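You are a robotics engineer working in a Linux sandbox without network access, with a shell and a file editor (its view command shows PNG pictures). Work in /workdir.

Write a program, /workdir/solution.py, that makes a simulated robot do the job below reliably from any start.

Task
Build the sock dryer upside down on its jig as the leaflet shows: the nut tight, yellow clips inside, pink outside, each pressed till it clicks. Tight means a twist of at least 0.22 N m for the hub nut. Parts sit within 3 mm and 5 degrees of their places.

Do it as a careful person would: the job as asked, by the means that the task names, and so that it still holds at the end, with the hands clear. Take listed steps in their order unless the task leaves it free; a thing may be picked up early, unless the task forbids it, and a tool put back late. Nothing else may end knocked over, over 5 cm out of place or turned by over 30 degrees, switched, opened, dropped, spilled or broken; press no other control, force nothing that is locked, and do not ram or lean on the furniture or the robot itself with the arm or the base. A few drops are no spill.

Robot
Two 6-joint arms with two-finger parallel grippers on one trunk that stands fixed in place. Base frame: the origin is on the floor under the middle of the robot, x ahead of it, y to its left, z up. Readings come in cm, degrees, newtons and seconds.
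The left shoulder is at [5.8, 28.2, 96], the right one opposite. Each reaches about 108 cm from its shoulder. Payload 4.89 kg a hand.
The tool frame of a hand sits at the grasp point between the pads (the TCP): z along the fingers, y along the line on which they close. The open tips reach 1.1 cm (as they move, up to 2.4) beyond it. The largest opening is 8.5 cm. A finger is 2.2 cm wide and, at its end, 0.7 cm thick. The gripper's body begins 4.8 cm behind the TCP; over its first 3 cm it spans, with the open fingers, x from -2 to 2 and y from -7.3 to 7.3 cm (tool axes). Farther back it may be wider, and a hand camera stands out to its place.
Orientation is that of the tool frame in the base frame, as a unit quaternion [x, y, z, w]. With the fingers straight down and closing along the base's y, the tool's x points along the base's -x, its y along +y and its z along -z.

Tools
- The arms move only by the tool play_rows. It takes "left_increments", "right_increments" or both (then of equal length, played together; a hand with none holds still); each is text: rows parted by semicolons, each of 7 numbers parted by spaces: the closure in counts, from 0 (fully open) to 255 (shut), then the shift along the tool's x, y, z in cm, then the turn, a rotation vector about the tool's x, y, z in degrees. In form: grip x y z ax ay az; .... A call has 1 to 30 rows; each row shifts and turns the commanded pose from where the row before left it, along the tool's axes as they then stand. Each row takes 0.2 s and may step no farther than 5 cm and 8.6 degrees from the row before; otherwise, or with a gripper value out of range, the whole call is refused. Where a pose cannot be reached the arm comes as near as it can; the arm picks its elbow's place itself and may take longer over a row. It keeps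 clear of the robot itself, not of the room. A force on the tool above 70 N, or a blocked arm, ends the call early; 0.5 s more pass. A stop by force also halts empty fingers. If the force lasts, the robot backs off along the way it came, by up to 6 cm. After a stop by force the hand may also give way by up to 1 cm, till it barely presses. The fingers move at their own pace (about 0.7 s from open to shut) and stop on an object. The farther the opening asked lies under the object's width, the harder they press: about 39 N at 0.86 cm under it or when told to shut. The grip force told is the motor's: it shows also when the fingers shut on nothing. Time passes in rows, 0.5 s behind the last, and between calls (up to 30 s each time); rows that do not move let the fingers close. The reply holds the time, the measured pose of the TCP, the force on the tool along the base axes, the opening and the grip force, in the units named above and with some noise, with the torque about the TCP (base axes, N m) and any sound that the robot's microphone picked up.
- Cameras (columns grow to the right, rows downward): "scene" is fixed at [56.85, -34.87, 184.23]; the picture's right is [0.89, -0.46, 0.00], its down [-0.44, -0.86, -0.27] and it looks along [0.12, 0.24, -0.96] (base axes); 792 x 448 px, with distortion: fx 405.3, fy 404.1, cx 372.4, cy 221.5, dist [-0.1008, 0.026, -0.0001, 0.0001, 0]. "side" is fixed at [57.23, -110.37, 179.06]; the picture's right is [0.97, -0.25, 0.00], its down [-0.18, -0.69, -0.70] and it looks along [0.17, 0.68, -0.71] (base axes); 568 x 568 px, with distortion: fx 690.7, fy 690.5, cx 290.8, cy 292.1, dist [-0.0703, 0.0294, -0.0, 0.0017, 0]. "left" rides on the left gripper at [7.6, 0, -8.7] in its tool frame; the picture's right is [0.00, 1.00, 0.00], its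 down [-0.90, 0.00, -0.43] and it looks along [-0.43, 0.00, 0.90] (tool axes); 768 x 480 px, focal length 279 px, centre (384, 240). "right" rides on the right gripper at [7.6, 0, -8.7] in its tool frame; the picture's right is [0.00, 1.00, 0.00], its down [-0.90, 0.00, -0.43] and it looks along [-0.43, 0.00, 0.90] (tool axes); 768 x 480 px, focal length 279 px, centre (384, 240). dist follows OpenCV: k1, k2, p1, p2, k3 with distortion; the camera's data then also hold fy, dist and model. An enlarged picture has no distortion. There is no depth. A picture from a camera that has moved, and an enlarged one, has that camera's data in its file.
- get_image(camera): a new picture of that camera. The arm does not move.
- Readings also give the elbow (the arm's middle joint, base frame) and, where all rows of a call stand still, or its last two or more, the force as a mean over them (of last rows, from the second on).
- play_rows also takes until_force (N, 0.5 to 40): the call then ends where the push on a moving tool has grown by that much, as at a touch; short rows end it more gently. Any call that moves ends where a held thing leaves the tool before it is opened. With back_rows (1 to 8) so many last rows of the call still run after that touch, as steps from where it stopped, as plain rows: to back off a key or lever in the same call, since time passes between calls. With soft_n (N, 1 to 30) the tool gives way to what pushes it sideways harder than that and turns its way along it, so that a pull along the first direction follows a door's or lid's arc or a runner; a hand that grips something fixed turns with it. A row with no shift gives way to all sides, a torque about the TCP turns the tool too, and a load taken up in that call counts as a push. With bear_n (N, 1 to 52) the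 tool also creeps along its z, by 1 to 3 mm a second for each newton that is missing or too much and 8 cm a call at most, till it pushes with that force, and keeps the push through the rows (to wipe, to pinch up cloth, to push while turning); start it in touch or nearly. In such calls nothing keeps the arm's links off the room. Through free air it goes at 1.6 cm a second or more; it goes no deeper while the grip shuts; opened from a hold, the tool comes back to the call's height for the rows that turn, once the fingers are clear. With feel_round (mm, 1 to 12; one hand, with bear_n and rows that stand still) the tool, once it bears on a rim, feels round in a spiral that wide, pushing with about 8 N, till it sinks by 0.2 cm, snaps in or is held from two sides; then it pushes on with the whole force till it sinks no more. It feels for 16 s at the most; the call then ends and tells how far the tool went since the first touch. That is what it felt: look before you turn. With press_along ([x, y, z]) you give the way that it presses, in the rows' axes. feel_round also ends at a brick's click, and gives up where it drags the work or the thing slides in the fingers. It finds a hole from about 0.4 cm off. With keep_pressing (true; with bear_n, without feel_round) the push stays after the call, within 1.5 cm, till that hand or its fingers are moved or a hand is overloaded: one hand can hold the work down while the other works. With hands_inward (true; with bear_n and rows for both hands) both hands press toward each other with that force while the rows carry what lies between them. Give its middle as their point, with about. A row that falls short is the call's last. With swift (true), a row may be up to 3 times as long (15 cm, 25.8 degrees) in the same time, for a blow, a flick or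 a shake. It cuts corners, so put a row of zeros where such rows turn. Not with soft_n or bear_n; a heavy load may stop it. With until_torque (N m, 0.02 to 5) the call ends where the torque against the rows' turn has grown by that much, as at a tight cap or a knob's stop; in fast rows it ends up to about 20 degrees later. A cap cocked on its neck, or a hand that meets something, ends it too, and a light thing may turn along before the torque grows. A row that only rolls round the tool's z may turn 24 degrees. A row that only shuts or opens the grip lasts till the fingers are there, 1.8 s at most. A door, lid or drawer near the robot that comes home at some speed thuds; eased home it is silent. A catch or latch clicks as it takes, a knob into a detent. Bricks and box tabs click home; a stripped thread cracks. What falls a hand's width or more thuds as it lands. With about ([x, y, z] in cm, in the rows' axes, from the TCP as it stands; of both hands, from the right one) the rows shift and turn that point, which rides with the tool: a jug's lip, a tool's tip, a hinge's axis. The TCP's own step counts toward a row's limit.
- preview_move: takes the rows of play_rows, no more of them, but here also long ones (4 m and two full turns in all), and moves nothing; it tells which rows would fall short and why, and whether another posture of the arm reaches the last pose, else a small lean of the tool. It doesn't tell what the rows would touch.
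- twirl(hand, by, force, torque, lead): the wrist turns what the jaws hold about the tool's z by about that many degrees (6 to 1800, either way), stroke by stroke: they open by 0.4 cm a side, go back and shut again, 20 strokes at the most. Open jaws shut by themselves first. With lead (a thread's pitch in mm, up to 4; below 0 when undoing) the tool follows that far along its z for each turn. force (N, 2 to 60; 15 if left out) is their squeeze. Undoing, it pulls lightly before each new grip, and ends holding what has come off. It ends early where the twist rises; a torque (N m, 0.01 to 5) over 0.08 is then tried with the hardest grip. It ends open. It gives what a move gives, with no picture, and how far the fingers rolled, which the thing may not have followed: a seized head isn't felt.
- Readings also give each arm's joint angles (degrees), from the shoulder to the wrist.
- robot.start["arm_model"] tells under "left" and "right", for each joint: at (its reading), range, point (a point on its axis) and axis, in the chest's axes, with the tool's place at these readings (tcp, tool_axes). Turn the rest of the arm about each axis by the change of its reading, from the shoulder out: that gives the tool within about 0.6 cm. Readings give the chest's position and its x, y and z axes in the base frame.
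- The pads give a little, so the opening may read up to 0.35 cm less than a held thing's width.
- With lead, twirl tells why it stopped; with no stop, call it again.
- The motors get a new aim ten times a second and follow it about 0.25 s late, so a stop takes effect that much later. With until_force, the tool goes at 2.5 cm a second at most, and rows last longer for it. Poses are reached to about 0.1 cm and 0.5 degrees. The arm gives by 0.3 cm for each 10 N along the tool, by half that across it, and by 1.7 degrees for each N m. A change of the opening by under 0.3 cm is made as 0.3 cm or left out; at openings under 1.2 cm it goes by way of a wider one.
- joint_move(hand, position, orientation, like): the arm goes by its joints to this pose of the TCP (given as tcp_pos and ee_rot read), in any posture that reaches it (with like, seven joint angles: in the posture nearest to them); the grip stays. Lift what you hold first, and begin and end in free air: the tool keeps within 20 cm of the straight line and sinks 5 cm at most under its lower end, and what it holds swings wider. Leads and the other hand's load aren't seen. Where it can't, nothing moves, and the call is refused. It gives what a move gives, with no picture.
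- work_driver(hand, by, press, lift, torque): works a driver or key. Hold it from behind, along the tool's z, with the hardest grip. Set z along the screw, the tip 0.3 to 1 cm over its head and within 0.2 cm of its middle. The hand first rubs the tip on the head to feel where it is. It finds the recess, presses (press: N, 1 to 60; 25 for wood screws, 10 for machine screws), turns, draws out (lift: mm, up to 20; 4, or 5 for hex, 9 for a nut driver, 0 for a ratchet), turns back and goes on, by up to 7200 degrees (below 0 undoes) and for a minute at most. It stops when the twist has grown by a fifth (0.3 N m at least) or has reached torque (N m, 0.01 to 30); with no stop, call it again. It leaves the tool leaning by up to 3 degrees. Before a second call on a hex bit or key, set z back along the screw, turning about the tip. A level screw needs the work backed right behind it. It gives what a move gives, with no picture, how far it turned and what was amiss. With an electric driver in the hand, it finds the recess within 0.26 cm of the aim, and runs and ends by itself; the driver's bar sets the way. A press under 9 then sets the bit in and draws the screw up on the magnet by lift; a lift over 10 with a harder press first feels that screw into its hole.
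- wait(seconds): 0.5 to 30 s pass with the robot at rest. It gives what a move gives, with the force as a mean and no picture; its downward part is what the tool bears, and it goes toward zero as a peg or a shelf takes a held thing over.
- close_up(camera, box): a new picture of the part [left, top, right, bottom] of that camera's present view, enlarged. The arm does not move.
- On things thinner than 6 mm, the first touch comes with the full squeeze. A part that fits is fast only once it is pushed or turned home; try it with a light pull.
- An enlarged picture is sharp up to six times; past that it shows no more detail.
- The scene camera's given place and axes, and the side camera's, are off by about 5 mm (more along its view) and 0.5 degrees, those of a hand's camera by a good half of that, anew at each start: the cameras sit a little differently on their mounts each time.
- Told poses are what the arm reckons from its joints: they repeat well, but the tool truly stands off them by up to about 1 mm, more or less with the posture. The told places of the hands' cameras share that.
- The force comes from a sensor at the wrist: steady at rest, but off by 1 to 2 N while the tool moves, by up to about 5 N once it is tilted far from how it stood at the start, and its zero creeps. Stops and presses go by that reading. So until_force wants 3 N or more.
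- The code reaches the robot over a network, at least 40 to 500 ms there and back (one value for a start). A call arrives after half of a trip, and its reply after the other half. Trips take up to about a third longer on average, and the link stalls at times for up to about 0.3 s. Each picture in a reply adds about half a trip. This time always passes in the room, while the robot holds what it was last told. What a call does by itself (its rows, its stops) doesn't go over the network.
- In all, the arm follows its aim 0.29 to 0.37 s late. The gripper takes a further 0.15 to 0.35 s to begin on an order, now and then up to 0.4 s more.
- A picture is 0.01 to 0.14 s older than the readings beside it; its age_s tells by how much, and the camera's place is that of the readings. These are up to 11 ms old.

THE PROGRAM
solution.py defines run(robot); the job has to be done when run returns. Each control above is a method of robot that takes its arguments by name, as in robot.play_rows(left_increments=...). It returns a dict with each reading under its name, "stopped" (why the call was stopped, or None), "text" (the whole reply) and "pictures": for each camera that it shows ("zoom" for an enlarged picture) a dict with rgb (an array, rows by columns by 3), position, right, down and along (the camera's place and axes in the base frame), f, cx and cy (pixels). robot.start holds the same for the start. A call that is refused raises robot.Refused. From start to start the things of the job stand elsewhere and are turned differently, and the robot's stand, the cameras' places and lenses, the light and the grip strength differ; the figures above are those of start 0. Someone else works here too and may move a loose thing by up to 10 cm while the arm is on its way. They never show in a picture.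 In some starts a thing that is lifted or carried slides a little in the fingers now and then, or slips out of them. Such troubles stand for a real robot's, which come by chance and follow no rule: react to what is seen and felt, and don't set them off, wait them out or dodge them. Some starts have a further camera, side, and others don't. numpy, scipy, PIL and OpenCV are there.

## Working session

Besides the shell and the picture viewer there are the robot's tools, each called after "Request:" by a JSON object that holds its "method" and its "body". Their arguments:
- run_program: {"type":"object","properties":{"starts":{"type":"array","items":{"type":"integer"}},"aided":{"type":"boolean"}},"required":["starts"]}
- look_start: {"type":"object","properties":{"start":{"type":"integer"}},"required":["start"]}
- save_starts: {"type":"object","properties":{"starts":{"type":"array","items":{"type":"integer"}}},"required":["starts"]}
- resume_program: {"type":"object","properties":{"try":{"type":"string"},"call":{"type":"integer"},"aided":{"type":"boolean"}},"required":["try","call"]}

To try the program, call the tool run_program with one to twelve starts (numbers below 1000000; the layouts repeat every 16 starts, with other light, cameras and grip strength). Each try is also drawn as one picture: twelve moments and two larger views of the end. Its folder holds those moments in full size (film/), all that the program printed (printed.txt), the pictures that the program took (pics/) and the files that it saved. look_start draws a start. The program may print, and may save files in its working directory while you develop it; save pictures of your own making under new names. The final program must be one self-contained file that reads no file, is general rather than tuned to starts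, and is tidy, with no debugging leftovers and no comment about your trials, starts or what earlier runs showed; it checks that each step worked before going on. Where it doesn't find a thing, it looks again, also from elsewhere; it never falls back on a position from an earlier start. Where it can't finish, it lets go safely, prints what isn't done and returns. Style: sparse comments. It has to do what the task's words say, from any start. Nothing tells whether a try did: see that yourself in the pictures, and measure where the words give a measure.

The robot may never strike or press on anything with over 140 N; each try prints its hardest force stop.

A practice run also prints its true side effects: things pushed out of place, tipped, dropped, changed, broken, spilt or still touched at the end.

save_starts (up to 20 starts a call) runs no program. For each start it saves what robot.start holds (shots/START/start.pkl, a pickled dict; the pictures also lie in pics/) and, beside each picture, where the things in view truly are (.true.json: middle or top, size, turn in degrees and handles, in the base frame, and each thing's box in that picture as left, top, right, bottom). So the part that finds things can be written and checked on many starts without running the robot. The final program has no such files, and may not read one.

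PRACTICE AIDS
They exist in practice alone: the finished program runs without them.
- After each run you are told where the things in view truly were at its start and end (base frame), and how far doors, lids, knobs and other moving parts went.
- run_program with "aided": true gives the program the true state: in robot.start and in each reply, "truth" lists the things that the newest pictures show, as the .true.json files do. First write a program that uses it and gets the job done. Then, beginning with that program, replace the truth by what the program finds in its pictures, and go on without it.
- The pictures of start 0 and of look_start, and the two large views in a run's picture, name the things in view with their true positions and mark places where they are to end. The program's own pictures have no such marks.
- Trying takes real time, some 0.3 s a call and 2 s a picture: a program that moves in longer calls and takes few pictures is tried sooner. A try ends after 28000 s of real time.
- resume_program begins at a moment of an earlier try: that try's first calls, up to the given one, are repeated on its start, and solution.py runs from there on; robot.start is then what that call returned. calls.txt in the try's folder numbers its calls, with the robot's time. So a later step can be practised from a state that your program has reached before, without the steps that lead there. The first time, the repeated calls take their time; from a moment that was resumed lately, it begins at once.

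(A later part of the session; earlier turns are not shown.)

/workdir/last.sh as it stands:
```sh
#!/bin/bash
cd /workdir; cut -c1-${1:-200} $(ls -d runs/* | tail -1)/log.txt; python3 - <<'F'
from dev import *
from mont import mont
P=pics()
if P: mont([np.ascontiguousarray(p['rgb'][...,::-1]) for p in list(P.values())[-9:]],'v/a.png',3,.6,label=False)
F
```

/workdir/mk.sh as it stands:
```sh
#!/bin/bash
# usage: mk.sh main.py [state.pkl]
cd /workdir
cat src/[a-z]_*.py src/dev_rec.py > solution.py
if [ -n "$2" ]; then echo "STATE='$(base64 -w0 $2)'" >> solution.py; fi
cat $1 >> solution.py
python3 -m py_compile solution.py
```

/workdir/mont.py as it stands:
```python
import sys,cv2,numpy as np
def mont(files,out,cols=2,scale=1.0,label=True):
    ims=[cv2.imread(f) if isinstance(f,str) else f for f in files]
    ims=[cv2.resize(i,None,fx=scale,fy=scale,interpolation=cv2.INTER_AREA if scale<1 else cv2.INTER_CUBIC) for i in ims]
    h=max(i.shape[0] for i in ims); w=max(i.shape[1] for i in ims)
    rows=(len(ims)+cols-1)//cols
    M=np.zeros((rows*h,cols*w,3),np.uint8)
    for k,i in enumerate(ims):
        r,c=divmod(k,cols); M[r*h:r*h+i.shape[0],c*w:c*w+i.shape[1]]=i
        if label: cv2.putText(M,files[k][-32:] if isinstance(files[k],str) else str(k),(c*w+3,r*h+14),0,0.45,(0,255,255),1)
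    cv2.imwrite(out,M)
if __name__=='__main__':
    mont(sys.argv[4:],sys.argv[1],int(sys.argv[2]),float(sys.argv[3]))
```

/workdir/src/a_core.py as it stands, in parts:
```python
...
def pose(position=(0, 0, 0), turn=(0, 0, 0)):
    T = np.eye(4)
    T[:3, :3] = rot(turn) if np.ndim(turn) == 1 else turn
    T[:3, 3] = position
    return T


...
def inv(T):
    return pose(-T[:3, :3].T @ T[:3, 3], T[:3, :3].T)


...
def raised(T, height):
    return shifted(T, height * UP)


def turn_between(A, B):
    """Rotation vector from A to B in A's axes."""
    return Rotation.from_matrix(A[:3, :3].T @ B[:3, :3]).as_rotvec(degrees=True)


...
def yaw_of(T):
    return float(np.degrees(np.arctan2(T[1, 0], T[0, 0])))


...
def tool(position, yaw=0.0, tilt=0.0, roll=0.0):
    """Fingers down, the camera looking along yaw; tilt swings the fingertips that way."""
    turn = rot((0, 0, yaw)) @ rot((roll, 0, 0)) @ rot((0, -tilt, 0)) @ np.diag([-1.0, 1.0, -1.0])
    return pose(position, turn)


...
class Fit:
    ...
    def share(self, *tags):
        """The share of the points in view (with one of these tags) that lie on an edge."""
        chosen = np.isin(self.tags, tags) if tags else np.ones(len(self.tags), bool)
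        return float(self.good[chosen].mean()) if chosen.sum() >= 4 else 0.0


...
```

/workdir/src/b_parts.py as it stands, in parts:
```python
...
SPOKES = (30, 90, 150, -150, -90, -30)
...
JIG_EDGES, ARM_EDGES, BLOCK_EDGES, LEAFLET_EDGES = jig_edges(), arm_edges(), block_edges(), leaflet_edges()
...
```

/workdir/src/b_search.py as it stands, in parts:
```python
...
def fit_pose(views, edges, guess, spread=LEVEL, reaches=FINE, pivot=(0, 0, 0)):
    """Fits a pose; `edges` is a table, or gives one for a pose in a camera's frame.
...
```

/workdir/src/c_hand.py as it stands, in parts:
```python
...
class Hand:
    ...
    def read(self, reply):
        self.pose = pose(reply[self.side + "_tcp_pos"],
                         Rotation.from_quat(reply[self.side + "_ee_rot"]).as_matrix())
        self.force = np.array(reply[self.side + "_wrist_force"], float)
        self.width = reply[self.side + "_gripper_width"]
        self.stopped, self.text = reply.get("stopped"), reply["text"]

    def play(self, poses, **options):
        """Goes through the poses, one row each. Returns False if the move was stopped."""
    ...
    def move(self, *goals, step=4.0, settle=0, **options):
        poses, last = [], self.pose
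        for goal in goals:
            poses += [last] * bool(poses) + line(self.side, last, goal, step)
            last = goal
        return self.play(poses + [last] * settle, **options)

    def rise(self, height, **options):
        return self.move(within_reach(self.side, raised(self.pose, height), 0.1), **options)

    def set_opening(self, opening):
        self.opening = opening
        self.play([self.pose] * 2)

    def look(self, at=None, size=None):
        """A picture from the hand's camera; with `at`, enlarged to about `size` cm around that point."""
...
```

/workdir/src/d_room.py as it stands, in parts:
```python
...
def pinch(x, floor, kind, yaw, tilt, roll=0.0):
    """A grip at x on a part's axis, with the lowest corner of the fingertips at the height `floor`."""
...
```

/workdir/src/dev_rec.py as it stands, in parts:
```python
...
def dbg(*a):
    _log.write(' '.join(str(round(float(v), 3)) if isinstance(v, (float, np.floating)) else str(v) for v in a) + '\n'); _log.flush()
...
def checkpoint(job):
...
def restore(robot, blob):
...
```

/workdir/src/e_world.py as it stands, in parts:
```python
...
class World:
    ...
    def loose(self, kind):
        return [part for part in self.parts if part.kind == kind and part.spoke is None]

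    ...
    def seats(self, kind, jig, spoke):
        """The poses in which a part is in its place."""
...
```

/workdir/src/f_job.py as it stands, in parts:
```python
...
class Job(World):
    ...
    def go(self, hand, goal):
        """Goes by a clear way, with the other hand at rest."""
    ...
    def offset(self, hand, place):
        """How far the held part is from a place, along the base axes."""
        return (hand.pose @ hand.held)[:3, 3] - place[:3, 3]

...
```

View /workdir/v/a.png

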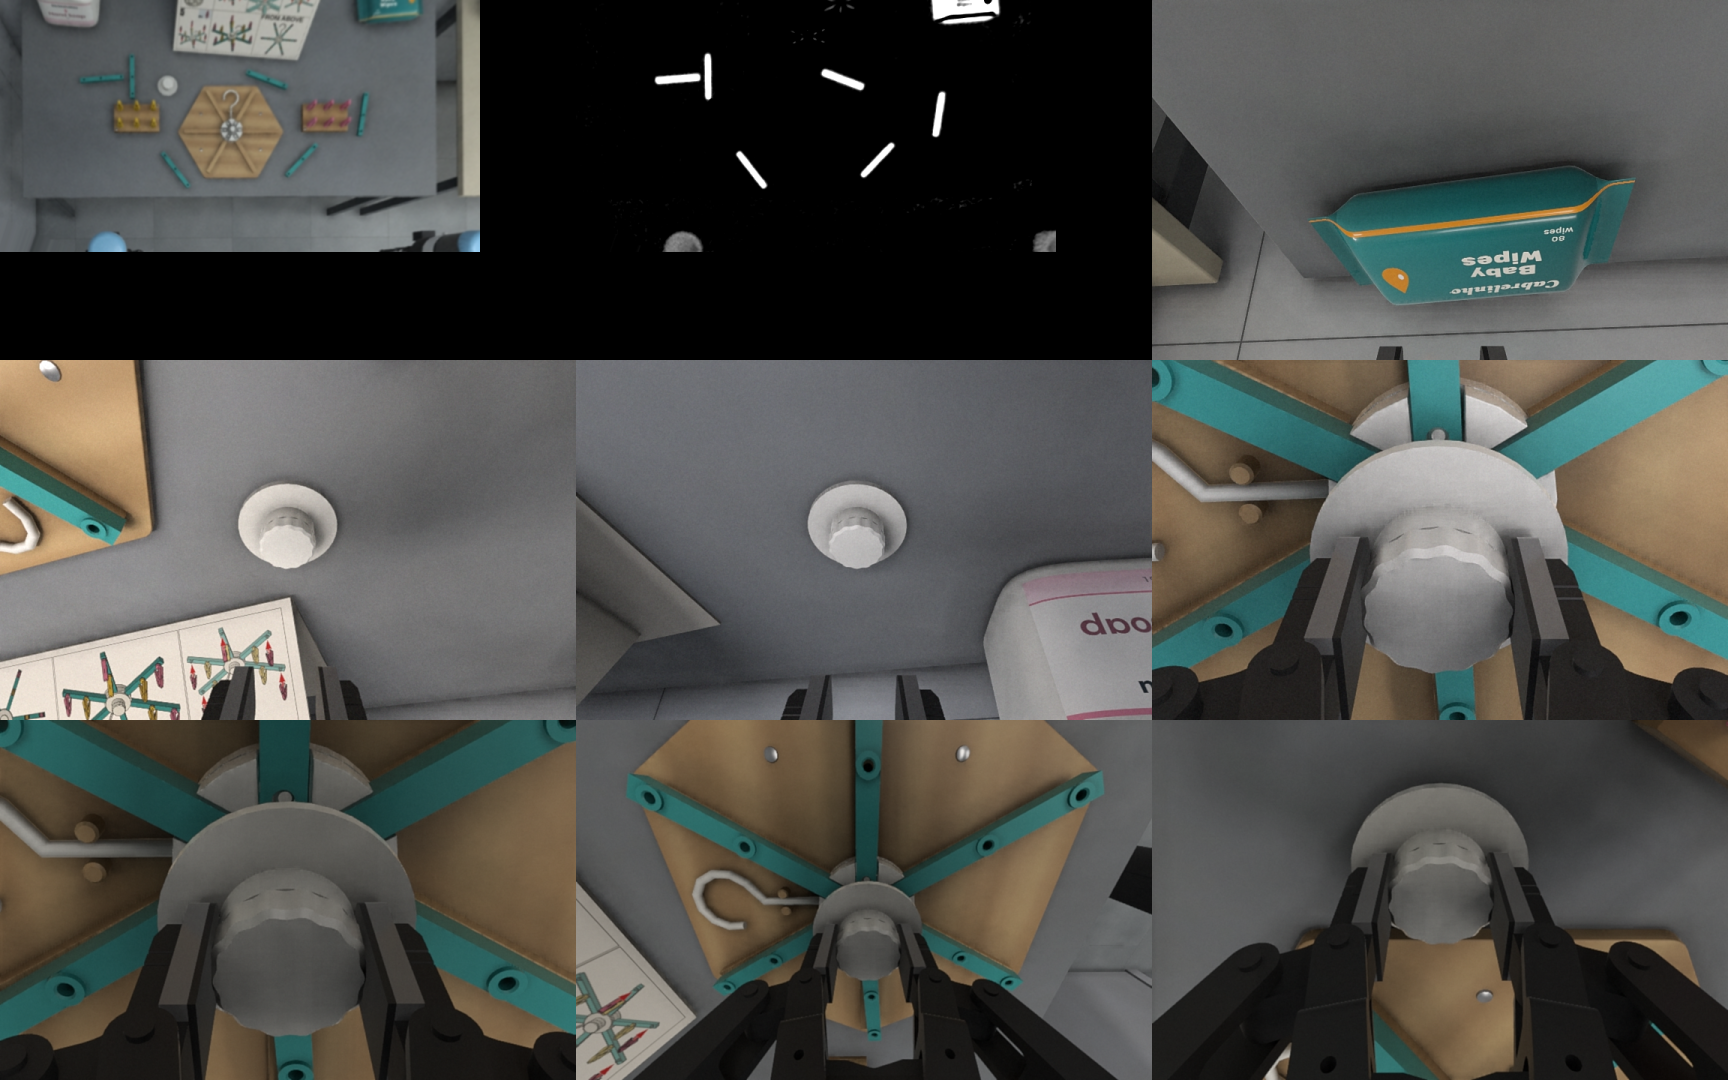

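```bash
cd /workdir; cat > t2.py <<'E'
def main(robot):
    job=restore(robot,STATE);h=job.hands[1];h.read(robot.start)
    job.hands[0].read(robot.start)
    seat=job.nut_seat
    for z in (1.9,1.6): h.move(raised(seat,z)@inv(h.held),settle=1)
    dbg(job.offset(h,seat))
    h.move(raised(seat,-.15)@inv(h.held),step=.2,until_force=4);dbg(job.offset(h,seat))
    h.look(seat[:3,3],8)
    h.move(raised(seat,-.15)@inv(h.held),step=.2,until_force=8);dbg(job.offset(h,seat))
    h.look(seat[:3,3],8)
    for k in range(4):
        h.read(robot.twirl(hand='right',by=720,lead=2,torque=.35,force=15));dbg(h.pose[:3,3],yaw_of(h.pose))
        h.look(seat[:3,3],8)
        if h.stopped: break
    h.opening=5.2;h.rise(6);h.look()
E
./mk.sh t2.py runs/012_start9/state_162.pkl
```

```text
(no output)
```

Request:
{"method": "resume_program", "body": {"try": "runs/012_start9", "call": 162}}

```text
start 9: the program ran to its end; ended at 558 s after 16 calls; force stops 0; side effects: none; picture: runs/013_start9/film.png
truly, at the start (base frame, cm): dryer arm middle [85.7, 6.7, 74.7], turned 165.0 degrees; dryer arm middle [72.0, -44.8, 74.7], turned 13.0 degrees; dryer arm middle [107.2, 17.1, 74.7], turned 17.0 degrees; dryer arm middle [80.4, -33.2, 74.7], turned 5.0 degrees; dryer arm middle [79.1, 26.8, 74.7], turned -92.0 degrees; dryer arm middle [103.2, -49.0, 74.7], turned 69.0 degrees; hub nut middle [95.8, -29.9, 75.2], turned -97.0 degrees; yellow sock clip middle [85.0, 23.0, 78.0], turned -90.0 degrees; yellow sock clip middle [85.0, 17.5, 78.0], turned -90.0 degrees; yellow sock clip middle [85.0, 12.0, 78.0], turned -90.0 degrees; yellow sock clip middle [90.6, 23.0, 78.0], turned -90.0 degrees; yellow sock clip middle [90.6, 17.5, 78.0], turned -90.0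 degrees; yellow sock clip middle [90.6, 12.0, 78.0], turned -90.0 degrees; pink sock clip middle [85.0, -40.0, 78.0], turned -90.0 degrees; pink sock clip middle [85.0, -45.5, 78.0], turned -90.0 degrees; pink sock clip middle [85.0, -51.0, 78.0], turned -90.0 degrees
truly, at the end (base frame, cm): dryer arm middle [75.7, -9.5, 76.3], turned 150.0 degrees; dryer arm middle [75.9, -18.7, 76.3], turned -147.0 degrees; dryer arm middle [90.8, -18.5, 76.3], turned -31.0 degrees; dryer arm middle [83.3, -22.7, 76.3], turned -90.0 degrees; dryer arm middle [82.7, -5.2, 76.3], turned 95.0 degrees; dryer arm middle [90.6, -9.1, 76.3], turned 34.0 degrees; hub nut middle [83.3, -14.0, 78.0], turned -140.0 degrees; yellow sock clip middle [85.0, 23.0, 78.0], turned -90.0 degrees; yellow sock clip middle [85.0, 17.5, 78.0], turned -90.0 degrees; yellow sock clip middle [85.0, 12.0, 78.0], turned -90.0 degrees; yellow sock clip middle [90.6, 23.0, 78.0], turned -90.0 degrees; yellow sock clip middle [90.6, 17.5, 78.0], turned -90.0 degrees; yellow sock clip middle [90.6, 12.0, 78.0], turned -90.0 degrees; pink sock clip middle [85.0, -40.0, 78.0], turned -90.0 degrees; pink sock clip middle [85.0, -45.5, 78.0], turned -90.0 degrees; pink sock clip middle [85.0, -51.0, 78.0], turned -90.0 degrees
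```

```bash
cd /workdir; ./last.sh 700
```

```text
   #1 play_ r t 379.9 [83.28, -13.93, 81.48] F [0.3, -0.6, 0.0] M [0.07, 0.05, 0.0] w 3.52 37.8  
   #2 play_ r t 381.4 [83.18, -13.83, 81.17] F [0.5, -0.9, 0.0] M [0.12, 0.05, 0.01] w 3.52 38.0  
[-0.055  0.067  1.591]
   #3 play_ r t 383.3 [83.25, -13.87, 80.84] F [0.6, -0.5, 0.9] M [0.08, 0.03, -0.02] w 3.52 38.7 {'until_force': 4} ["stopped in row 4 (right hand): the force on the tool changed by as much as was asked; the commanded pose now lies on the row's line, as far along as the tool got"]
[0.019 0.031 1.261]
   #4 close_up right
   #5 play_ r t 385.8 [83.27, -13.87, 80.82] F [0.3, -0.3, 1.2] M [0.06, -0.01, -0.02] w 3.52 37.9 {'until_force': 8} ["stopped in row 4 (right hand): the force on the tool changed by as much as was asked; the commanded pose now lies on the row's line, as far along as the tool got"]
[0.034 0.035 1.241]
   #6 close_up right
   #7 twirl r t 431.5 [83.29, -14.04, 80.71] F [0.7, -0.5, 0.2] M [0.06, 0.09, 0.0] w 5.2 0.0 {'by': 720, 'lead': 2, 'torque': 0.35, 'force': 15} ['fingers rolled: 720.0', 'strokes: 5']
[ 83.29 -14.04  80.71] 90.001
   #8 close_up right
   #9 twirl r t 485.5 [83.31, -13.95, 80.61] F [0.5, -0.5, -0.2] M [0.07, 0.07, -0.01] w 5.2 0.1 {'by': 720, 'lead': 2, 'torque': 0.35, 'force': 15} ['fingers rolled: 720.0', 'strokes: 5']
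[ 83.31 -13.95  80.61] 89.997
   #10 close_up right
   #11 twirl r t 539.9 [83.22, -13.86, 80.55] F [0.3, -0.5, 0.1] M [0.06, 0.03, 0.0] w 5.2 0.1 {'by': 720, 'lead': 2, 'torque': 0.35, 'force': 15} ['fingers rolled: 720.0', 'strokes: 5']
[ 83.22 -13.86  80.55] 89.835
   #12 close_up right
   #13 twirl r t 554.8 [83.26, -13.7, 80.57] F [0.1, -0.5, 0.3] M [0.07, 0.02, 0.0] w 5.2 0.2 {'by': 720, 'lead': 2, 'torque': 0.35, 'force': 15} ['fingers rolled: 9.0', 'strokes: 2', 'stopped: the twist at the wrist rose to the torque asked for']
[ 83.26 -13.7   80.57] 72.431
   #14 close_up right
   #15 play_ r t 556.9 [83.27, -13.73, 86.62] F [-0.2, -0.2, -0.4] M [0.03, -0.02, -0.03] w 5.2 0.0  
   #16 get_image right
```

View /workdir/v/a.png

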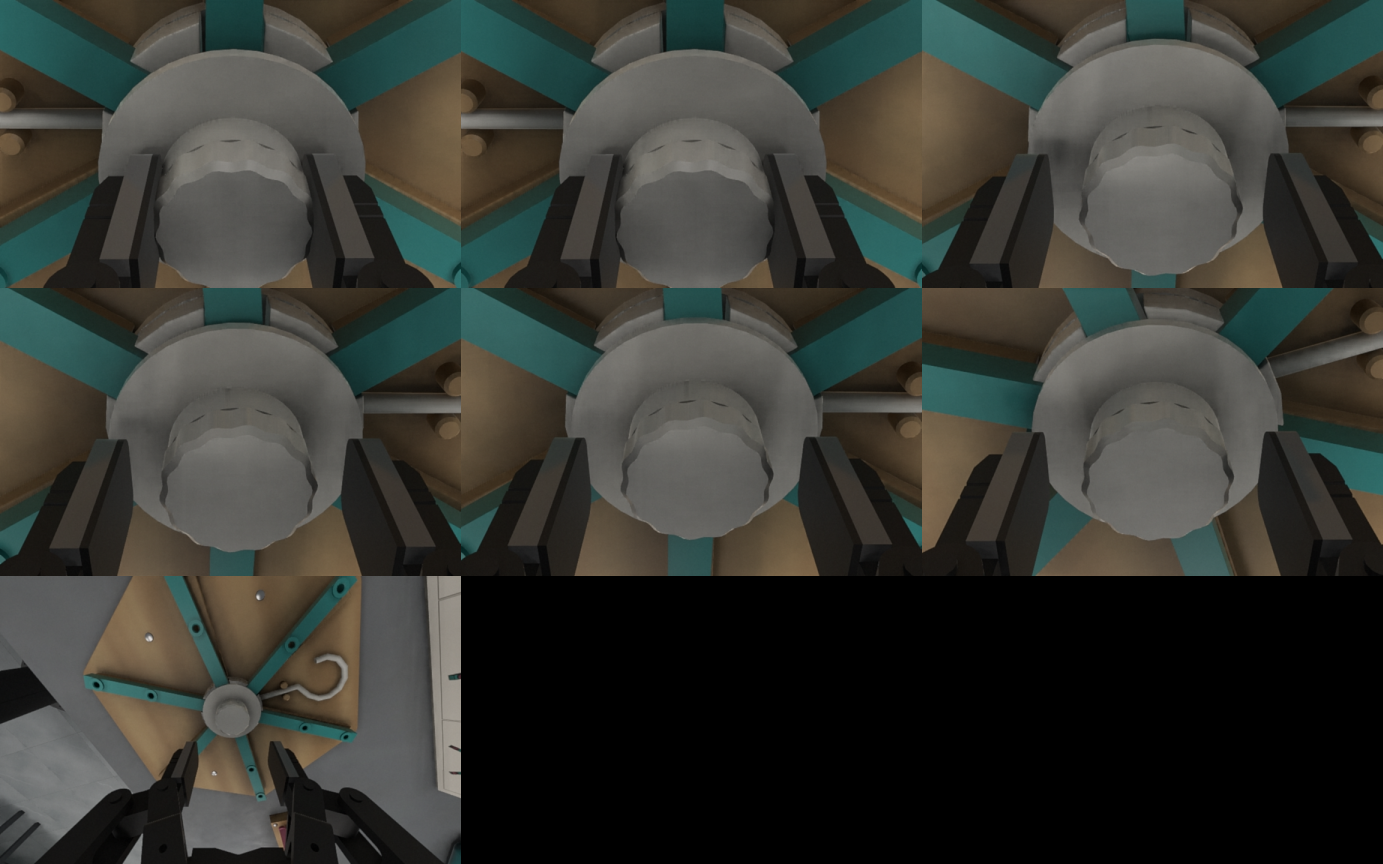

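```bash
cd /workdir; cat > t2.py <<'E'
def yaws(job,h,tag):
    v=h.look();o=[]
    for sp in SPOKES:
        seat=job.seats('arm',h.jig,sp)[0]
        T,f=fit_pose([v],ARM_EDGES,seat,(.05,.05,.02,.05,.05,4),(1.,.5,.25,.12));o.append('%.1f(%.1f)'%(turn_between(seat,T)[2],f.share()))
    dbg('yaws',tag,*o)
def main(robot):
    job=restore(robot,STATE);h=job.hands[0];h.read(robot.start)
    job.hands[1].read(robot.start)
    seat=job.nut_seat;yaws(job,h,'before')
    for z in (1.9,1.6): h.move(raised(seat,z)@inv(h.held),settle=1)
    h.move(raised(seat,-.15)@inv(h.held),step=.2,until_force=4);dbg(job.offset(h,seat))
    for k in range(8):
        h.read(robot.twirl(hand='left',by=690 if k<3 else 90,lead=2,torque=.25,force=15));dbg(h.pose[:3,3],yaw_of(h.pose));st=h.stopped
        h.opening=5.2
        h.move(raised(seat,max(0,1.25-.39*(k+1)))@inv(h.held),settle=1,until_force=5)
        yaws(job,h,k)
        if st: break
    h.set_opening(0)
    for k in range(14):
        h.play([h.pose@pose(turn=(0,0,1.5))]);dbg('yaw',yaw_of(h.pose))
        if abs(robot.log[-1][2]['left_ft_torque'][2])>.5: break
    yaws(job,h,'tight')
    h.set_opening(5.2);h.rise(8);yaws(job,h,'up')
    job.loose('nut')[0].pose=seat;job.loose('nut')[0].spoke=0;h.part=None
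    checkpoint(job)
E
./mk.sh t2.py runs/012_start0/state_184.pkl
```

```text
(no output)
```

Request:
{"method": "resume_program", "body": {"try": "runs/012_start0", "call": 184}}

```text
start 0: the program ran to its end; ended at 549 s after 33 calls; force stops 0; side effects: none; picture: runs/014_start0/film.png
truly, at the start (base frame, cm): dryer arm middle [75.4, 22.4, 74.7], turned -89.0 degrees; dryer arm middle [66.2, -28.5, 74.7], turned -68.0 degrees; dryer arm middle [67.7, 7.2, 74.7], turned 31.0 degrees; dryer arm middle [68.7, -53.1, 74.7], turned -155.0 degrees; dryer arm middle [70.3, 21.4, 74.7], turned 101.0 degrees; dryer arm middle [74.7, -36.7, 74.7], turned -98.0 degrees; hub nut middle [108.1, 24.8, 75.2], turned 168.0 degrees; yellow sock clip middle [80.0, 28.0, 78.0], turned -90.0 degrees; yellow sock clip middle [80.0, 22.5, 78.0], turned -90.0 degrees; yellow sock clip middle [80.0, 17.0, 78.0], turned -90.0 degrees; yellow sock clip middle [85.6, 28.0, 78.0], turned -90.0 degrees; yellow sock clip middle [85.6, 22.5, 78.0], turned -90.0 degrees; yellow sock clip middle [85.6, 17.0, 78.0], turned -90.0 degrees; pink sock clip middle [80.0, -35.0, 78.0], turned -90.0 degrees; pink sock clip middle [80.0, -40.5, 78.0], turned -90.0 degrees; pink sock clip middle [80.0, -46.0, 78.0], turned -90.0 degrees
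truly, at the end (base frame, cm): dryer arm middle [85.8, -13.4, 76.3], turned -30.0 degrees; dryer arm middle [70.7, -13.5, 76.3], turned -148.0 degrees; dryer arm middle [78.0, -0.2, 76.3], turned 93.0 degrees; dryer arm middle [85.8, -4.5, 76.3], turned 31.0 degrees; dryer arm middle [70.7, -4.5, 76.3], turned 150.0 degrees; dryer arm middle [78.2, -17.7, 76.3], turned -90.0 degrees; hub nut middle [78.3, -8.9, 78.0], turned 123.0 degrees; yellow sock clip middle [80.0, 28.0, 78.0], turned -90.0 degrees; yellow sock clip middle [80.0, 22.5, 78.0], turned -90.0 degrees; yellow sock clip middle [80.0, 17.0, 78.0], turned -90.0 degrees; yellow sock clip middle [85.6, 28.0, 78.0], turned -90.0 degrees; yellow sock clip middle [85.6, 22.5, 78.0], turned -90.0 degrees; yellow sock clip middle [85.6, 17.0, 78.0], turned -90.0 degrees; pink sock clip middle [80.0, -35.0, 78.0], turned -90.0 degrees; pink sock clip middle [80.0, -40.5, 78.0], turned -90.0 degrees; pink sock clip middle [80.0, -46.0, 78.0], turned -90.0 degrees
```

```bash
cd /workdir; ./last.sh 260 | grep -v get_image
```

```text
yaws before 0.6(0.3) 1.8(0.5) -0.3(0.6) 0.6(0.8) 0.6(0.6) 1.0(0.8)
   #2 play_ l t 351.9 [78.27, -9.08, 81.65] F [-0.4, -0.4, 0.0] M [0.08, -0.04, 0.02] w 3.55 38.1  
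   #3 play_ l t 353.2 [78.13, -9.12, 81.23] F [-0.1, -0.8, 0.4] M [0.13, -0.02, 0.01] w 3.55 38.8  
   #4 play_ l t 354.7 [78.16, -9.05, 80.98] F [1.1, -1.3, 0.3] M [0.16, -0.05, 0.02] w 3.55 38.7 {'until_force': 4} ["stopped in row 4 (left hand): the force on the tool changed by as much as was asked; the commanded pose now lies on the row's line, as far alo
[0.069 0.    1.302]
   #5 twirl l t 400.3 [78.29, -8.99, 80.64] F [-0.2, -0.8, -0.1] M [0.14, -0.01, -0.01] w 5.21 0.1 {'by': 690, 'lead': 2, 'torque': 0.25, 'force': 15} ['fingers rolled: 690.0', 'strokes: 5']
[78.29 -8.99 80.64] 118.151
   #6 play_ l t 405.2 [78.12, -9.09, 80.46] F [0.0, -1.0, -0.2] M [0.14, 0.0, -0.02] w 5.21 0.2 {'until_force': 5} 
yaws 0 0.0(0.0) 2.2(0.3) -0.7(0.1) 0.6(0.7) -0.1(0.6) 0.3(0.7)
   #8 twirl l t 452.0 [78.3, -9.03, 80.27] F [0.1, -1.3, 0.6] M [0.21, 0.04, 0.0] w 5.21 0.0 {'by': 690, 'lead': 2, 'torque': 0.25, 'force': 15} ['fingers rolled: 690.0', 'strokes: 5']
[78.3  -9.03 80.27] 117.996
   #9 play_ l t 457.0 [78.06, -9.08, 80.06] F [-0.3, -1.1, 0.5] M [0.18, 0.0, -0.02] w 5.21 0.0 {'until_force': 5} 
yaws 1 -0.2(0.1) 2.0(0.3) -0.9(0.2) 0.5(0.7) -0.3(0.7) 0.2(0.7)
   #11 twirl l t 503.5 [78.26, -9.07, 79.83] F [-0.3, -1.1, 0.5] M [0.18, -0.01, 0.0] w 5.21 0.1 {'by': 690, 'lead': 2, 'torque': 0.25, 'force': 15} ['fingers rolled: 690.0', 'strokes: 5']
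[78.26 -9.07 79.83] 118.152
   #12 play_ l t 508.4 [78.08, -8.94, 79.82] F [-0.3, -1.1, -0.1] M [0.17, -0.03, -0.01] w 5.21 0.0 {'until_force': 5} 
yaws 2 -0.0(0.0) 1.8(0.3) -0.7(0.1) 1.0(0.7) -0.3(0.6) -0.0(0.7)
   #14 twirl l t 525.8 [78.19, -8.93, 79.82] F [-0.6, -1.4, 0.4] M [0.22, -0.06, 0.0] w 5.21 0.0 {'by': 90, 'lead': 2, 'torque': 0.25, 'force': 15} ['fingers rolled: 61.0', 'strokes: 3', 'stopped: the twist at the wrist rose to the torque asked for']
[78.19 -8.93 79.82] 178.396
   #15 play_ l t 529.0 [78.21, -9.02, 79.73] F [-0.8, -1.0, 0.1] M [0.18, -0.1, 0.01] w 5.21 0.1 {'until_force': 5} 
yaws 3 -0.4(0.0) 4.0(0.3) 0.0(0.2) 2.6(0.7) 0.8(0.6) 0.8(0.7)
   #17 play_ l t 532.0 [78.21, -9.02, 79.75] F [2.3, -3.2, 0.3] M [0.19, -0.16, 0.0] w 3.55 38.8  
   #18 play_ l t 533.1 [78.19, -9.03, 79.76] F [3.3, -3.9, 0.3] M [0.18, -0.06, 0.1] w 3.55 38.7  
yaw -93.241
   #19 play_ l t 534.2 [78.2, -9.04, 79.75] F [0.3, -2.1, 0.3] M [0.25, -0.05, 0.12] w 3.55 38.4  
yaw -94.62
   #20 play_ l t 535.3 [78.21, -9.03, 79.74] F [0.5, -2.3, 0.0] M [0.31, -0.02, 0.17] w 3.55 38.8  
yaw -96.486
   #21 play_ l t 536.4 [78.2, -9.02, 79.75] F [3.0, -3.8, 0.5] M [0.3, -0.04, 0.18] w 3.55 38.3  
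yaw -97.704
   #22 play_ l t 537.5 [78.23, -8.99, 79.74] F [1.4, -1.0, 0.5] M [0.22, 0.0, 0.19] w 3.55 38.7  
yaw -98.922
   #23 play_ l t 538.6 [78.22, -8.98, 79.74] F [3.7, -0.7, 0.4] M [0.22, -0.05, 0.29] w 3.55 38.3  
yaw -100.551
   #24 play_ l t 539.7 [78.22, -8.98, 79.74] F [0.7, 1.6, 0.6] M [0.13, -0.09, 0.36] w 3.55 38.7  
yaw -101.929
   #25 play_ l t 540.8 [78.23, -8.99, 79.74] F [1.6, 0.9, 0.3] M [0.16, -0.13, 0.41] w 3.55 38.8  
yaw -103.236
   #26 play_ l t 541.9 [78.22, -8.99, 79.74] F [1.2, 0.5, 0.5] M [0.22, -0.03, 0.47] w 3.55 38.6  
yaw -104.633
   #27 play_ l t 543.2 [78.21, -9.03, 79.74] F [0.9, 1.0, 0.7] M [0.21, -0.07, 0.49] w 3.55 38.4  
yaw -106.009
   #28 play_ l t 544.2 [78.21, -9.01, 79.74] F [0.8, -0.7, 0.6] M [0.17, -0.22, 0.5] w 3.55 38.6  
yaw -107.499
   #29 play_ l t 545.3 [78.21, -9.01, 79.74] F [-0.6, -0.8, 0.9] M [0.14, -0.03, 0.55] w 3.55 38.4  
yaw -108.965
yaws tight 1.7(0.2) 2.3(0.2) -0.2(0.8) 1.3(0.7) -0.7(0.6) -0.4(0.8)
   #31 play_ l t 547.4 [78.21, -9.01, 79.74] F [-0.3, -1.3, 0.1] M [0.19, -0.03, 0.01] w 5.21 0.1  
   #32 play_ l t 548.6 [78.17, -8.98, 87.74] F [-0.7, -1.3, -0.2] M [0.22, -0.09, -0.03] w 5.21 0.1  
yaws up 1.1(0.4) 3.2(0.4) 0.1(0.8) 1.6(0.7) -0.5(0.6) -0.2(0.7)
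checkpoint 33
```

```bash
cd /workdir; ls runs | tail -3; ls runs/014_start0; cat > t2.py <<'E'
def yaws(job,h,tag):
    job.go(h,tool(h.jig[:3,3]+[5,0,20]))
    v=h.look();o=[]
    for sp in SPOKES:
        seat=job.seats('arm',h.jig,sp)[0]
        T,f=fit_pose([v],ARM_EDGES,seat,(.05,.05,.02,.05,.05,4),(1.,.5,.25,.12));o.append('%.1f(%.1f)'%(turn_between(seat,T)[2],f.share()))
    dbg('yaws',tag,*o)
def main(robot):
    job=restore(robot,STATE);h=job.hands[0];h.read(robot.start)
    job.hands[1].read(robot.start)
    yaws(job,h,'before')
    for sp in (90,-150):
        seat=job.seats('arm',h.jig,sp)[0];G=seat@pinch(9.7,.3,'arm',180 if sp<0 else 0,0)
        h.opening=3.6;job.go(h,raised(G,3));h.move(raised(G,2.5));h.move(G,until_force=5)
        h.set_opening(2.);h.set_opening(1.5);h.set_opening(0);h.set_opening(3);h.rise(4)
        yaws(job,h,'after')
    G=job.nut_seat@inv(h.held)
    h.opening=5.2;job.go(h,raised(G,4));h.move(raised(G,3));h.move(G,until_force=5)
    h.set_opening(0)
    for k in range(30):
        h.play([h.pose@pose(turn=(0,0,2.5))]);dbg('yaw',yaw_of(h.pose))
        if 'heard' in h.text: break
    h.set_opening(5.2);h.rise(8);yaws(job,h,'up')
E
./mk.sh t2.py runs/014_start0/state_33.pkl
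```

```text
012_start9
013_start9
014_start0
calls.txt
film
film.png
log.pkl
log.txt
pics
printed.txt
solution.py
state_33.pkl
```

Request:
{"method": "resume_program", "body": {"try": "runs/014_start0", "call": 33}}

```text
start 0: the program ran to its end; ended at 165 s after 61 calls; force stops 0; side effects: none; picture: runs/015_start0/film.png
truly, at the start (base frame, cm): dryer arm middle [75.4, 22.4, 74.7], turned -89.0 degrees; dryer arm middle [66.2, -28.5, 74.7], turned -68.0 degrees; dryer arm middle [67.7, 7.2, 74.7], turned 31.0 degrees; dryer arm middle [68.7, -53.1, 74.7], turned -155.0 degrees; dryer arm middle [70.3, 21.4, 74.7], turned 101.0 degrees; dryer arm middle [74.7, -36.7, 74.7], turned -98.0 degrees; hub nut middle [108.1, 24.8, 75.2], turned 168.0 degrees; yellow sock clip middle [80.0, 28.0, 78.0], turned -90.0 degrees; yellow sock clip middle [80.0, 22.5, 78.0], turned -90.0 degrees; yellow sock clip middle [80.0, 17.0, 78.0], turned -90.0 degrees; yellow sock clip middle [85.6, 28.0, 78.0], turned -90.0 degrees; yellow sock clip middle [85.6, 22.5, 78.0], turned -90.0 degrees; yellow sock clip middle [85.6, 17.0, 78.0], turned -90.0 degrees; pink sock clip middle [80.0, -35.0, 78.0], turned -90.0 degrees; pink sock clip middle [80.0, -40.5, 78.0], turned -90.0 degrees; pink sock clip middle [80.0, -46.0, 78.0], turned -90.0 degrees
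truly, at the end (base frame, cm): dryer arm middle [75.4, 22.4, 74.7], turned -89.0 degrees; dryer arm middle [70.8, -14.7, 76.5], turned -139.0 degrees; dryer arm middle [67.7, 7.2, 74.7], turned 31.0 degrees; dryer arm middle [68.7, -53.1, 74.7], turned -155.0 degrees; dryer arm middle [70.3, 21.4, 74.7], turned 101.0 degrees; dryer arm middle [74.7, -36.7, 74.7], turned -98.0 degrees; hub nut middle [108.1, 24.8, 75.2], turned 168.0 degrees; yellow sock clip middle [80.0, 28.0, 78.0], turned -90.0 degrees; yellow sock clip middle [80.0, 22.5, 78.0], turned -90.0 degrees; yellow sock clip middle [80.0, 17.0, 78.0], turned -90.0 degrees; yellow sock clip middle [85.6, 28.0, 78.0], turned -90.0 degrees; yellow sock clip middle [85.6, 22.5, 78.0], turned -90.0 degrees; yellow sock clip middle [85.6, 17.0, 78.0], turned -90.0 degrees; pink sock clip middle [80.0, -35.0, 78.0], turned -90.0 degrees; pink sock clip middle [80.0, -40.5, 78.0], turned -90.0 degrees; pink sock clip middle [80.0, -46.0, 78.0], turned -90.0 degrees
```

```bash
cd /workdir; ./last.sh 180 | grep -v -E 'get_image|^yaw '
```

```text
   #1 play_ r t 72.3 [40.1, -37.89, 103.99] F [0.0, 0.1, 0.8] M [-0.01, 0.01, 0.0] w 2.36 0.1  ['heard: thud']
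   #2 play_ l t 77.3 [80.04, -7.54, 95.92] F [-0.1, 0.0, 0.5] M [0.0, 0.03, 0.02] w 5.24 0.0  ['left hand out of reach, approached as far as the arm can: row 20 (row 20: joint 3 at
yaws before 0.5(0.2) 0.8(0.1) 0.0(0.3) 0.0(0.4) -0.7(0.2) -0.1(0.2)
   #4 play_ l t 82.5 [78.21, 2.99, 81.31] F [0.2, -0.6, 1.2] M [0.08, 0.05, -0.01] w 3.65 0.1  
   #5 play_ l t 83.6 [78.14, 3.04, 80.81] F [0.3, 0.0, 0.8] M [0.01, 0.06, 0.02] w 3.65 0.2  
   #6 play_ l t 85.5 [78.05, 2.99, 78.33] F [0.4, -0.4, 0.4] M [0.05, 0.08, 0.02] w 3.65 0.0 {'until_force': 5} 
   #7 play_ l t 87.2 [78.05, 2.99, 78.31] F [0.0, -0.6, 0.1] M [0.09, 0.02, 0.0] w 2.03 0.0  
   #8 play_ l t 88.8 [78.05, 2.99, 78.31] F [0.2, -0.5, 0.3] M [0.08, 0.04, 0.0] w 1.52 0.1  
   #9 play_ l t 90.5 [78.05, 2.99, 78.31] F [0.3, -0.7, 0.2] M [0.11, 0.06, 0.0] w 0.0 29.1  
   #10 play_ l t 92.2 [78.05, 2.99, 78.31] F [0.2, -0.4, 0.3] M [0.07, 0.05, 0.0] w 3.0 0.0  
   #11 play_ l t 93.3 [78.02, 2.98, 82.29] F [0.1, -0.4, 0.0] M [0.09, 0.05, 0.01] w 3.0 0.0  
   #12 play_ l t 97.6 [80.67, -7.73, 94.05] F [-0.3, 0.2, 0.1] M [-0.03, -0.03, 0.01] w 3.0 0.0  ['left hand out of reach, approached as far as the arm can: row 17 (row 17: joint 3
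yaws after 0.5(0.2) 0.6(0.1) 0.1(0.2) 0.4(0.3) -0.7(0.2) -0.1(0.2)
   #14 play_ l t 101.3 [67.8, -14.99, 81.24] F [-0.2, -0.3, 1.0] M [0.04, 0.01, 0.02] w 3.59 0.0  
   #15 play_ l t 102.4 [67.81, -15.01, 80.86] F [-0.1, -0.2, 1.2] M [0.04, -0.02, 0.03] w 3.59 0.1  
   #16 play_ l t 104.3 [67.74, -15.01, 78.32] F [-0.3, -1.0, 0.6] M [0.16, 0.01, 0.02] w 3.59 0.1 {'until_force': 5} 
   #17 play_ l t 106.0 [67.74, -15.0, 78.33] F [-0.1, -1.1, 0.9] M [0.19, 0.02, 0.03] w 1.99 0.1  
   #18 play_ l t 107.7 [67.74, -15.0, 78.33] F [0.0, -1.0, 0.8] M [0.16, 0.03, 0.03] w 1.48 0.1  
   #19 play_ l t 109.6 [67.74, -15.0, 78.33] F [-0.1, -0.9, 0.6] M [0.15, 0.02, 0.03] w 1.41 38.4  
   #20 play_ l t 111.3 [67.74, -15.0, 78.33] F [0.0, -1.1, 0.6] M [0.17, 0.03, 0.03] w 3.0 0.0  
   #21 play_ l t 112.5 [67.73, -14.99, 82.34] F [-0.2, -0.3, -0.1] M [0.07, 0.01, 0.04] w 3.0 0.0  
   #22 play_ l t 115.4 [80.58, -7.77, 93.97] F [-0.3, -0.6, -0.4] M [0.09, -0.02, -0.01] w 3.0 0.1  ['left hand out of reach, approached as far as the arm can: row 10 (row 10: join
yaws after 0.5(0.2) 0.6(0.2) 0.1(0.2) 0.0(0.6) -0.6(0.2) -0.2(0.2)
   #24 play_ l t 120.2 [78.1, -9.05, 83.68] F [0.1, -0.2, 0.1] M [0.03, 0.04, 0.03] w 5.17 0.0  
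   #25 play_ l t 121.3 [78.07, -9.06, 82.71] F [0.3, -0.6, -0.2] M [0.1, 0.05, 0.03] w 5.21 0.1  
   #26 play_ l t 123.4 [78.12, -9.06, 79.78] F [-0.4, 0.3, 3.4] M [0.11, 0.21, -0.03] w 5.21 0.9 {'until_force': 5} 
   #27 play_ l t 125.3 [78.18, -9.09, 80.39] F [-1.9, -0.4, 12.2] M [0.07, 0.1, 0.0] w 0.0 28.6  
   #28 play_ l t 126.4 [78.2, -9.08, 80.39] F [-1.3, -1.4, 12.1] M [0.02, 0.09, 0.09] w 0.0 28.5  
   #29 play_ l t 128.0 [78.2, -9.09, 80.39] F [0.0, -0.3, 1.4] M [0.05, 0.04, 0.0] w 0.0 29.2  ['stopped in row 1 (left hand): the held thing left the tool; the commanded pose is n
   #30 play_ l t 128.9 [78.21, -9.09, 80.41] F [0.5, -0.4, 0.9] M [0.04, 0.06, 0.01] w 0.0 28.3  ['stopped in row 1 (left hand): the held thing left the tool; the commanded pose is
   #31 play_ l t 130.0 [78.21, -9.09, 80.44] F [0.1, -0.1, 0.4] M [-0.02, 0.02, -0.02] w 0.0 28.2  
   #32 play_ l t 131.2 [78.21, -9.09, 80.44] F [0.1, -0.3, 0.5] M [0.04, 0.03, 0.01] w 0.0 28.2  
   #33 play_ l t 132.3 [78.21, -9.11, 80.5] F [0.3, 0.0, 0.4] M [-0.01, 0.08, 0.02] w 0.0 28.3  
   #34 play_ l t 133.4 [78.2, -9.11, 80.45] F [-0.2, -0.3, 0.5] M [0.01, 0.02, 0.0] w 0.0 28.2  
   #35 play_ l t 134.5 [78.21, -9.11, 80.48] F [-0.1, -0.4, 0.6] M [0.01, 0.03, 0.02] w 0.0 28.0  
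   #36 play_ l t 135.6 [78.21, -9.11, 80.5] F [-0.1, -0.5, 0.3] M [0.07, 0.02, 0.01] w 0.0 28.4  
   #37 play_ l t 136.7 [78.19, -9.11, 80.41] F [-0.1, -0.2, 1.2] M [0.01, 0.0, 0.0] w 0.0 27.8  
   #38 play_ l t 137.8 [78.19, -9.11, 80.45] F [0.6, -0.4, 0.5] M [0.04, 0.12, 0.02] w 0.0 28.5  
   #39 play_ l t 138.9 [78.22, -9.1, 80.47] F [-0.1, -0.1, 0.8] M [0.01, 0.02, 0.01] w 0.0 27.8  
   #40 play_ l t 140.0 [78.23, -9.1, 80.43] F [0.4, -0.5, 1.5] M [0.02, 0.03, 0.01] w 0.0 28.7  
   #41 play_ l t 141.1 [78.22, -9.11, 80.44] F [0.4, -0.8, 0.7] M [0.06, 0.11, 0.0] w 0.0 28.0  
   #42 play_ l t 142.2 [78.23, -9.11, 80.47] F [0.9, -0.5, 0.6] M [0.01, 0.16, 0.0] w 0.0 28.0  
   #43 play_ l t 143.3 [78.23, -9.11, 80.49] F [0.0, -0.7, 0.0] M [0.08, 0.04, -0.02] w 0.0 28.2  
   #44 play_ l t 144.5 [78.23, -9.12, 80.45] F [-0.1, 0.0, 0.6] M [0.0, 0.03, 0.0] w 0.0 28.1  
   #45 play_ l t 145.6 [78.23, -9.12, 80.47] F [-0.1, -0.9, 0.3] M [0.11, 0.04, 0.0] w 0.0 28.4  
   #46 play_ l t 146.6 [78.23, -9.12, 80.49] F [-0.1, -0.5, 0.5] M [0.04, 0.0, 0.02] w 0.0 28.5  
   #47 play_ l t 147.7 [78.21, -9.13, 80.39] F [0.1, -0.3, -0.2] M [0.02, 0.05, 0.0] w 0.0 29.1  
   #48 play_ l t 148.8 [78.21, -9.13, 80.39] F [0.0, -0.4, -0.1] M [0.06, 0.04, 0.01] w 0.0 27.6  
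   #49 play_ l t 149.9 [78.21, -9.13, 80.39] F [0.1, -0.1, 0.3] M [0.05, 0.04, 0.01] w 0.0 28.1  
   #50 play_ l t 151.0 [78.21, -9.12, 80.39] F [0.3, -0.3, 0.0] M [0.05, 0.05, 0.01] w 0.0 28.7  
   #51 play_ l t 152.1 [78.21, -9.13, 80.39] F [-0.2, 0.2, 0.0] M [-0.02, 0.0, 0.02] w 0.0 28.2  
   #52 play_ l t 153.2 [78.21, -9.13, 80.39] F [-0.2, -0.2, 0.2] M [0.04, 0.0, 0.0] w 0.0 28.1  
   #53 play_ l t 154.2 [78.22, -9.12, 80.39] F [0.0, -0.5, -0.2] M [0.08, 0.03, 0.04] w 0.0 28.0  
   #54 play_ l t 155.3 [78.22, -9.12, 80.39] F [0.4, -0.2, 0.0] M [0.05, 0.09, 0.01] w 0.0 27.6  
   #55 play_ l t 156.5 [78.22, -9.12, 80.39] F [0.4, -0.6, -0.1] M [0.08, 0.08, -0.01] w 0.0 28.8  
   #56 play_ l t 157.6 [78.22, -9.12, 80.39] F [0.3, -0.3, -0.5] M [0.07, 0.07, 0.02] w 0.0 28.3  
   #57 play_ l t 158.8 [78.23, -9.12, 80.39] F [0.2, -0.1, 0.1] M [0.04, 0.05, 0.01] w 0.0 28.1  
   #58 play_ l t 160.7 [78.16, -9.09, 80.38] F [-0.2, 0.3, -0.2] M [-0.03, -0.01, 0.02] w 5.17 0.0  
   #59 play_ l t 161.9 [78.15, -9.08, 88.38] F [0.5, -0.4, -0.2] M [0.08, 0.13, -0.01] w 5.17 0.1  
   #60 play_ l t 164.3 [80.53, -7.82, 94.0] F [-0.3, -0.2, -0.4] M [0.04, -0.03, 0.01] w 5.17 0.0  ['left hand out of reach, approached as far as the arm can: row 7 (row 7: joint 3
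yaws up 0.5(0.2) 1.1(0.2) 0.1(0.3) -0.5(0.3) -0.9(0.2) -0.3(0.3)
```

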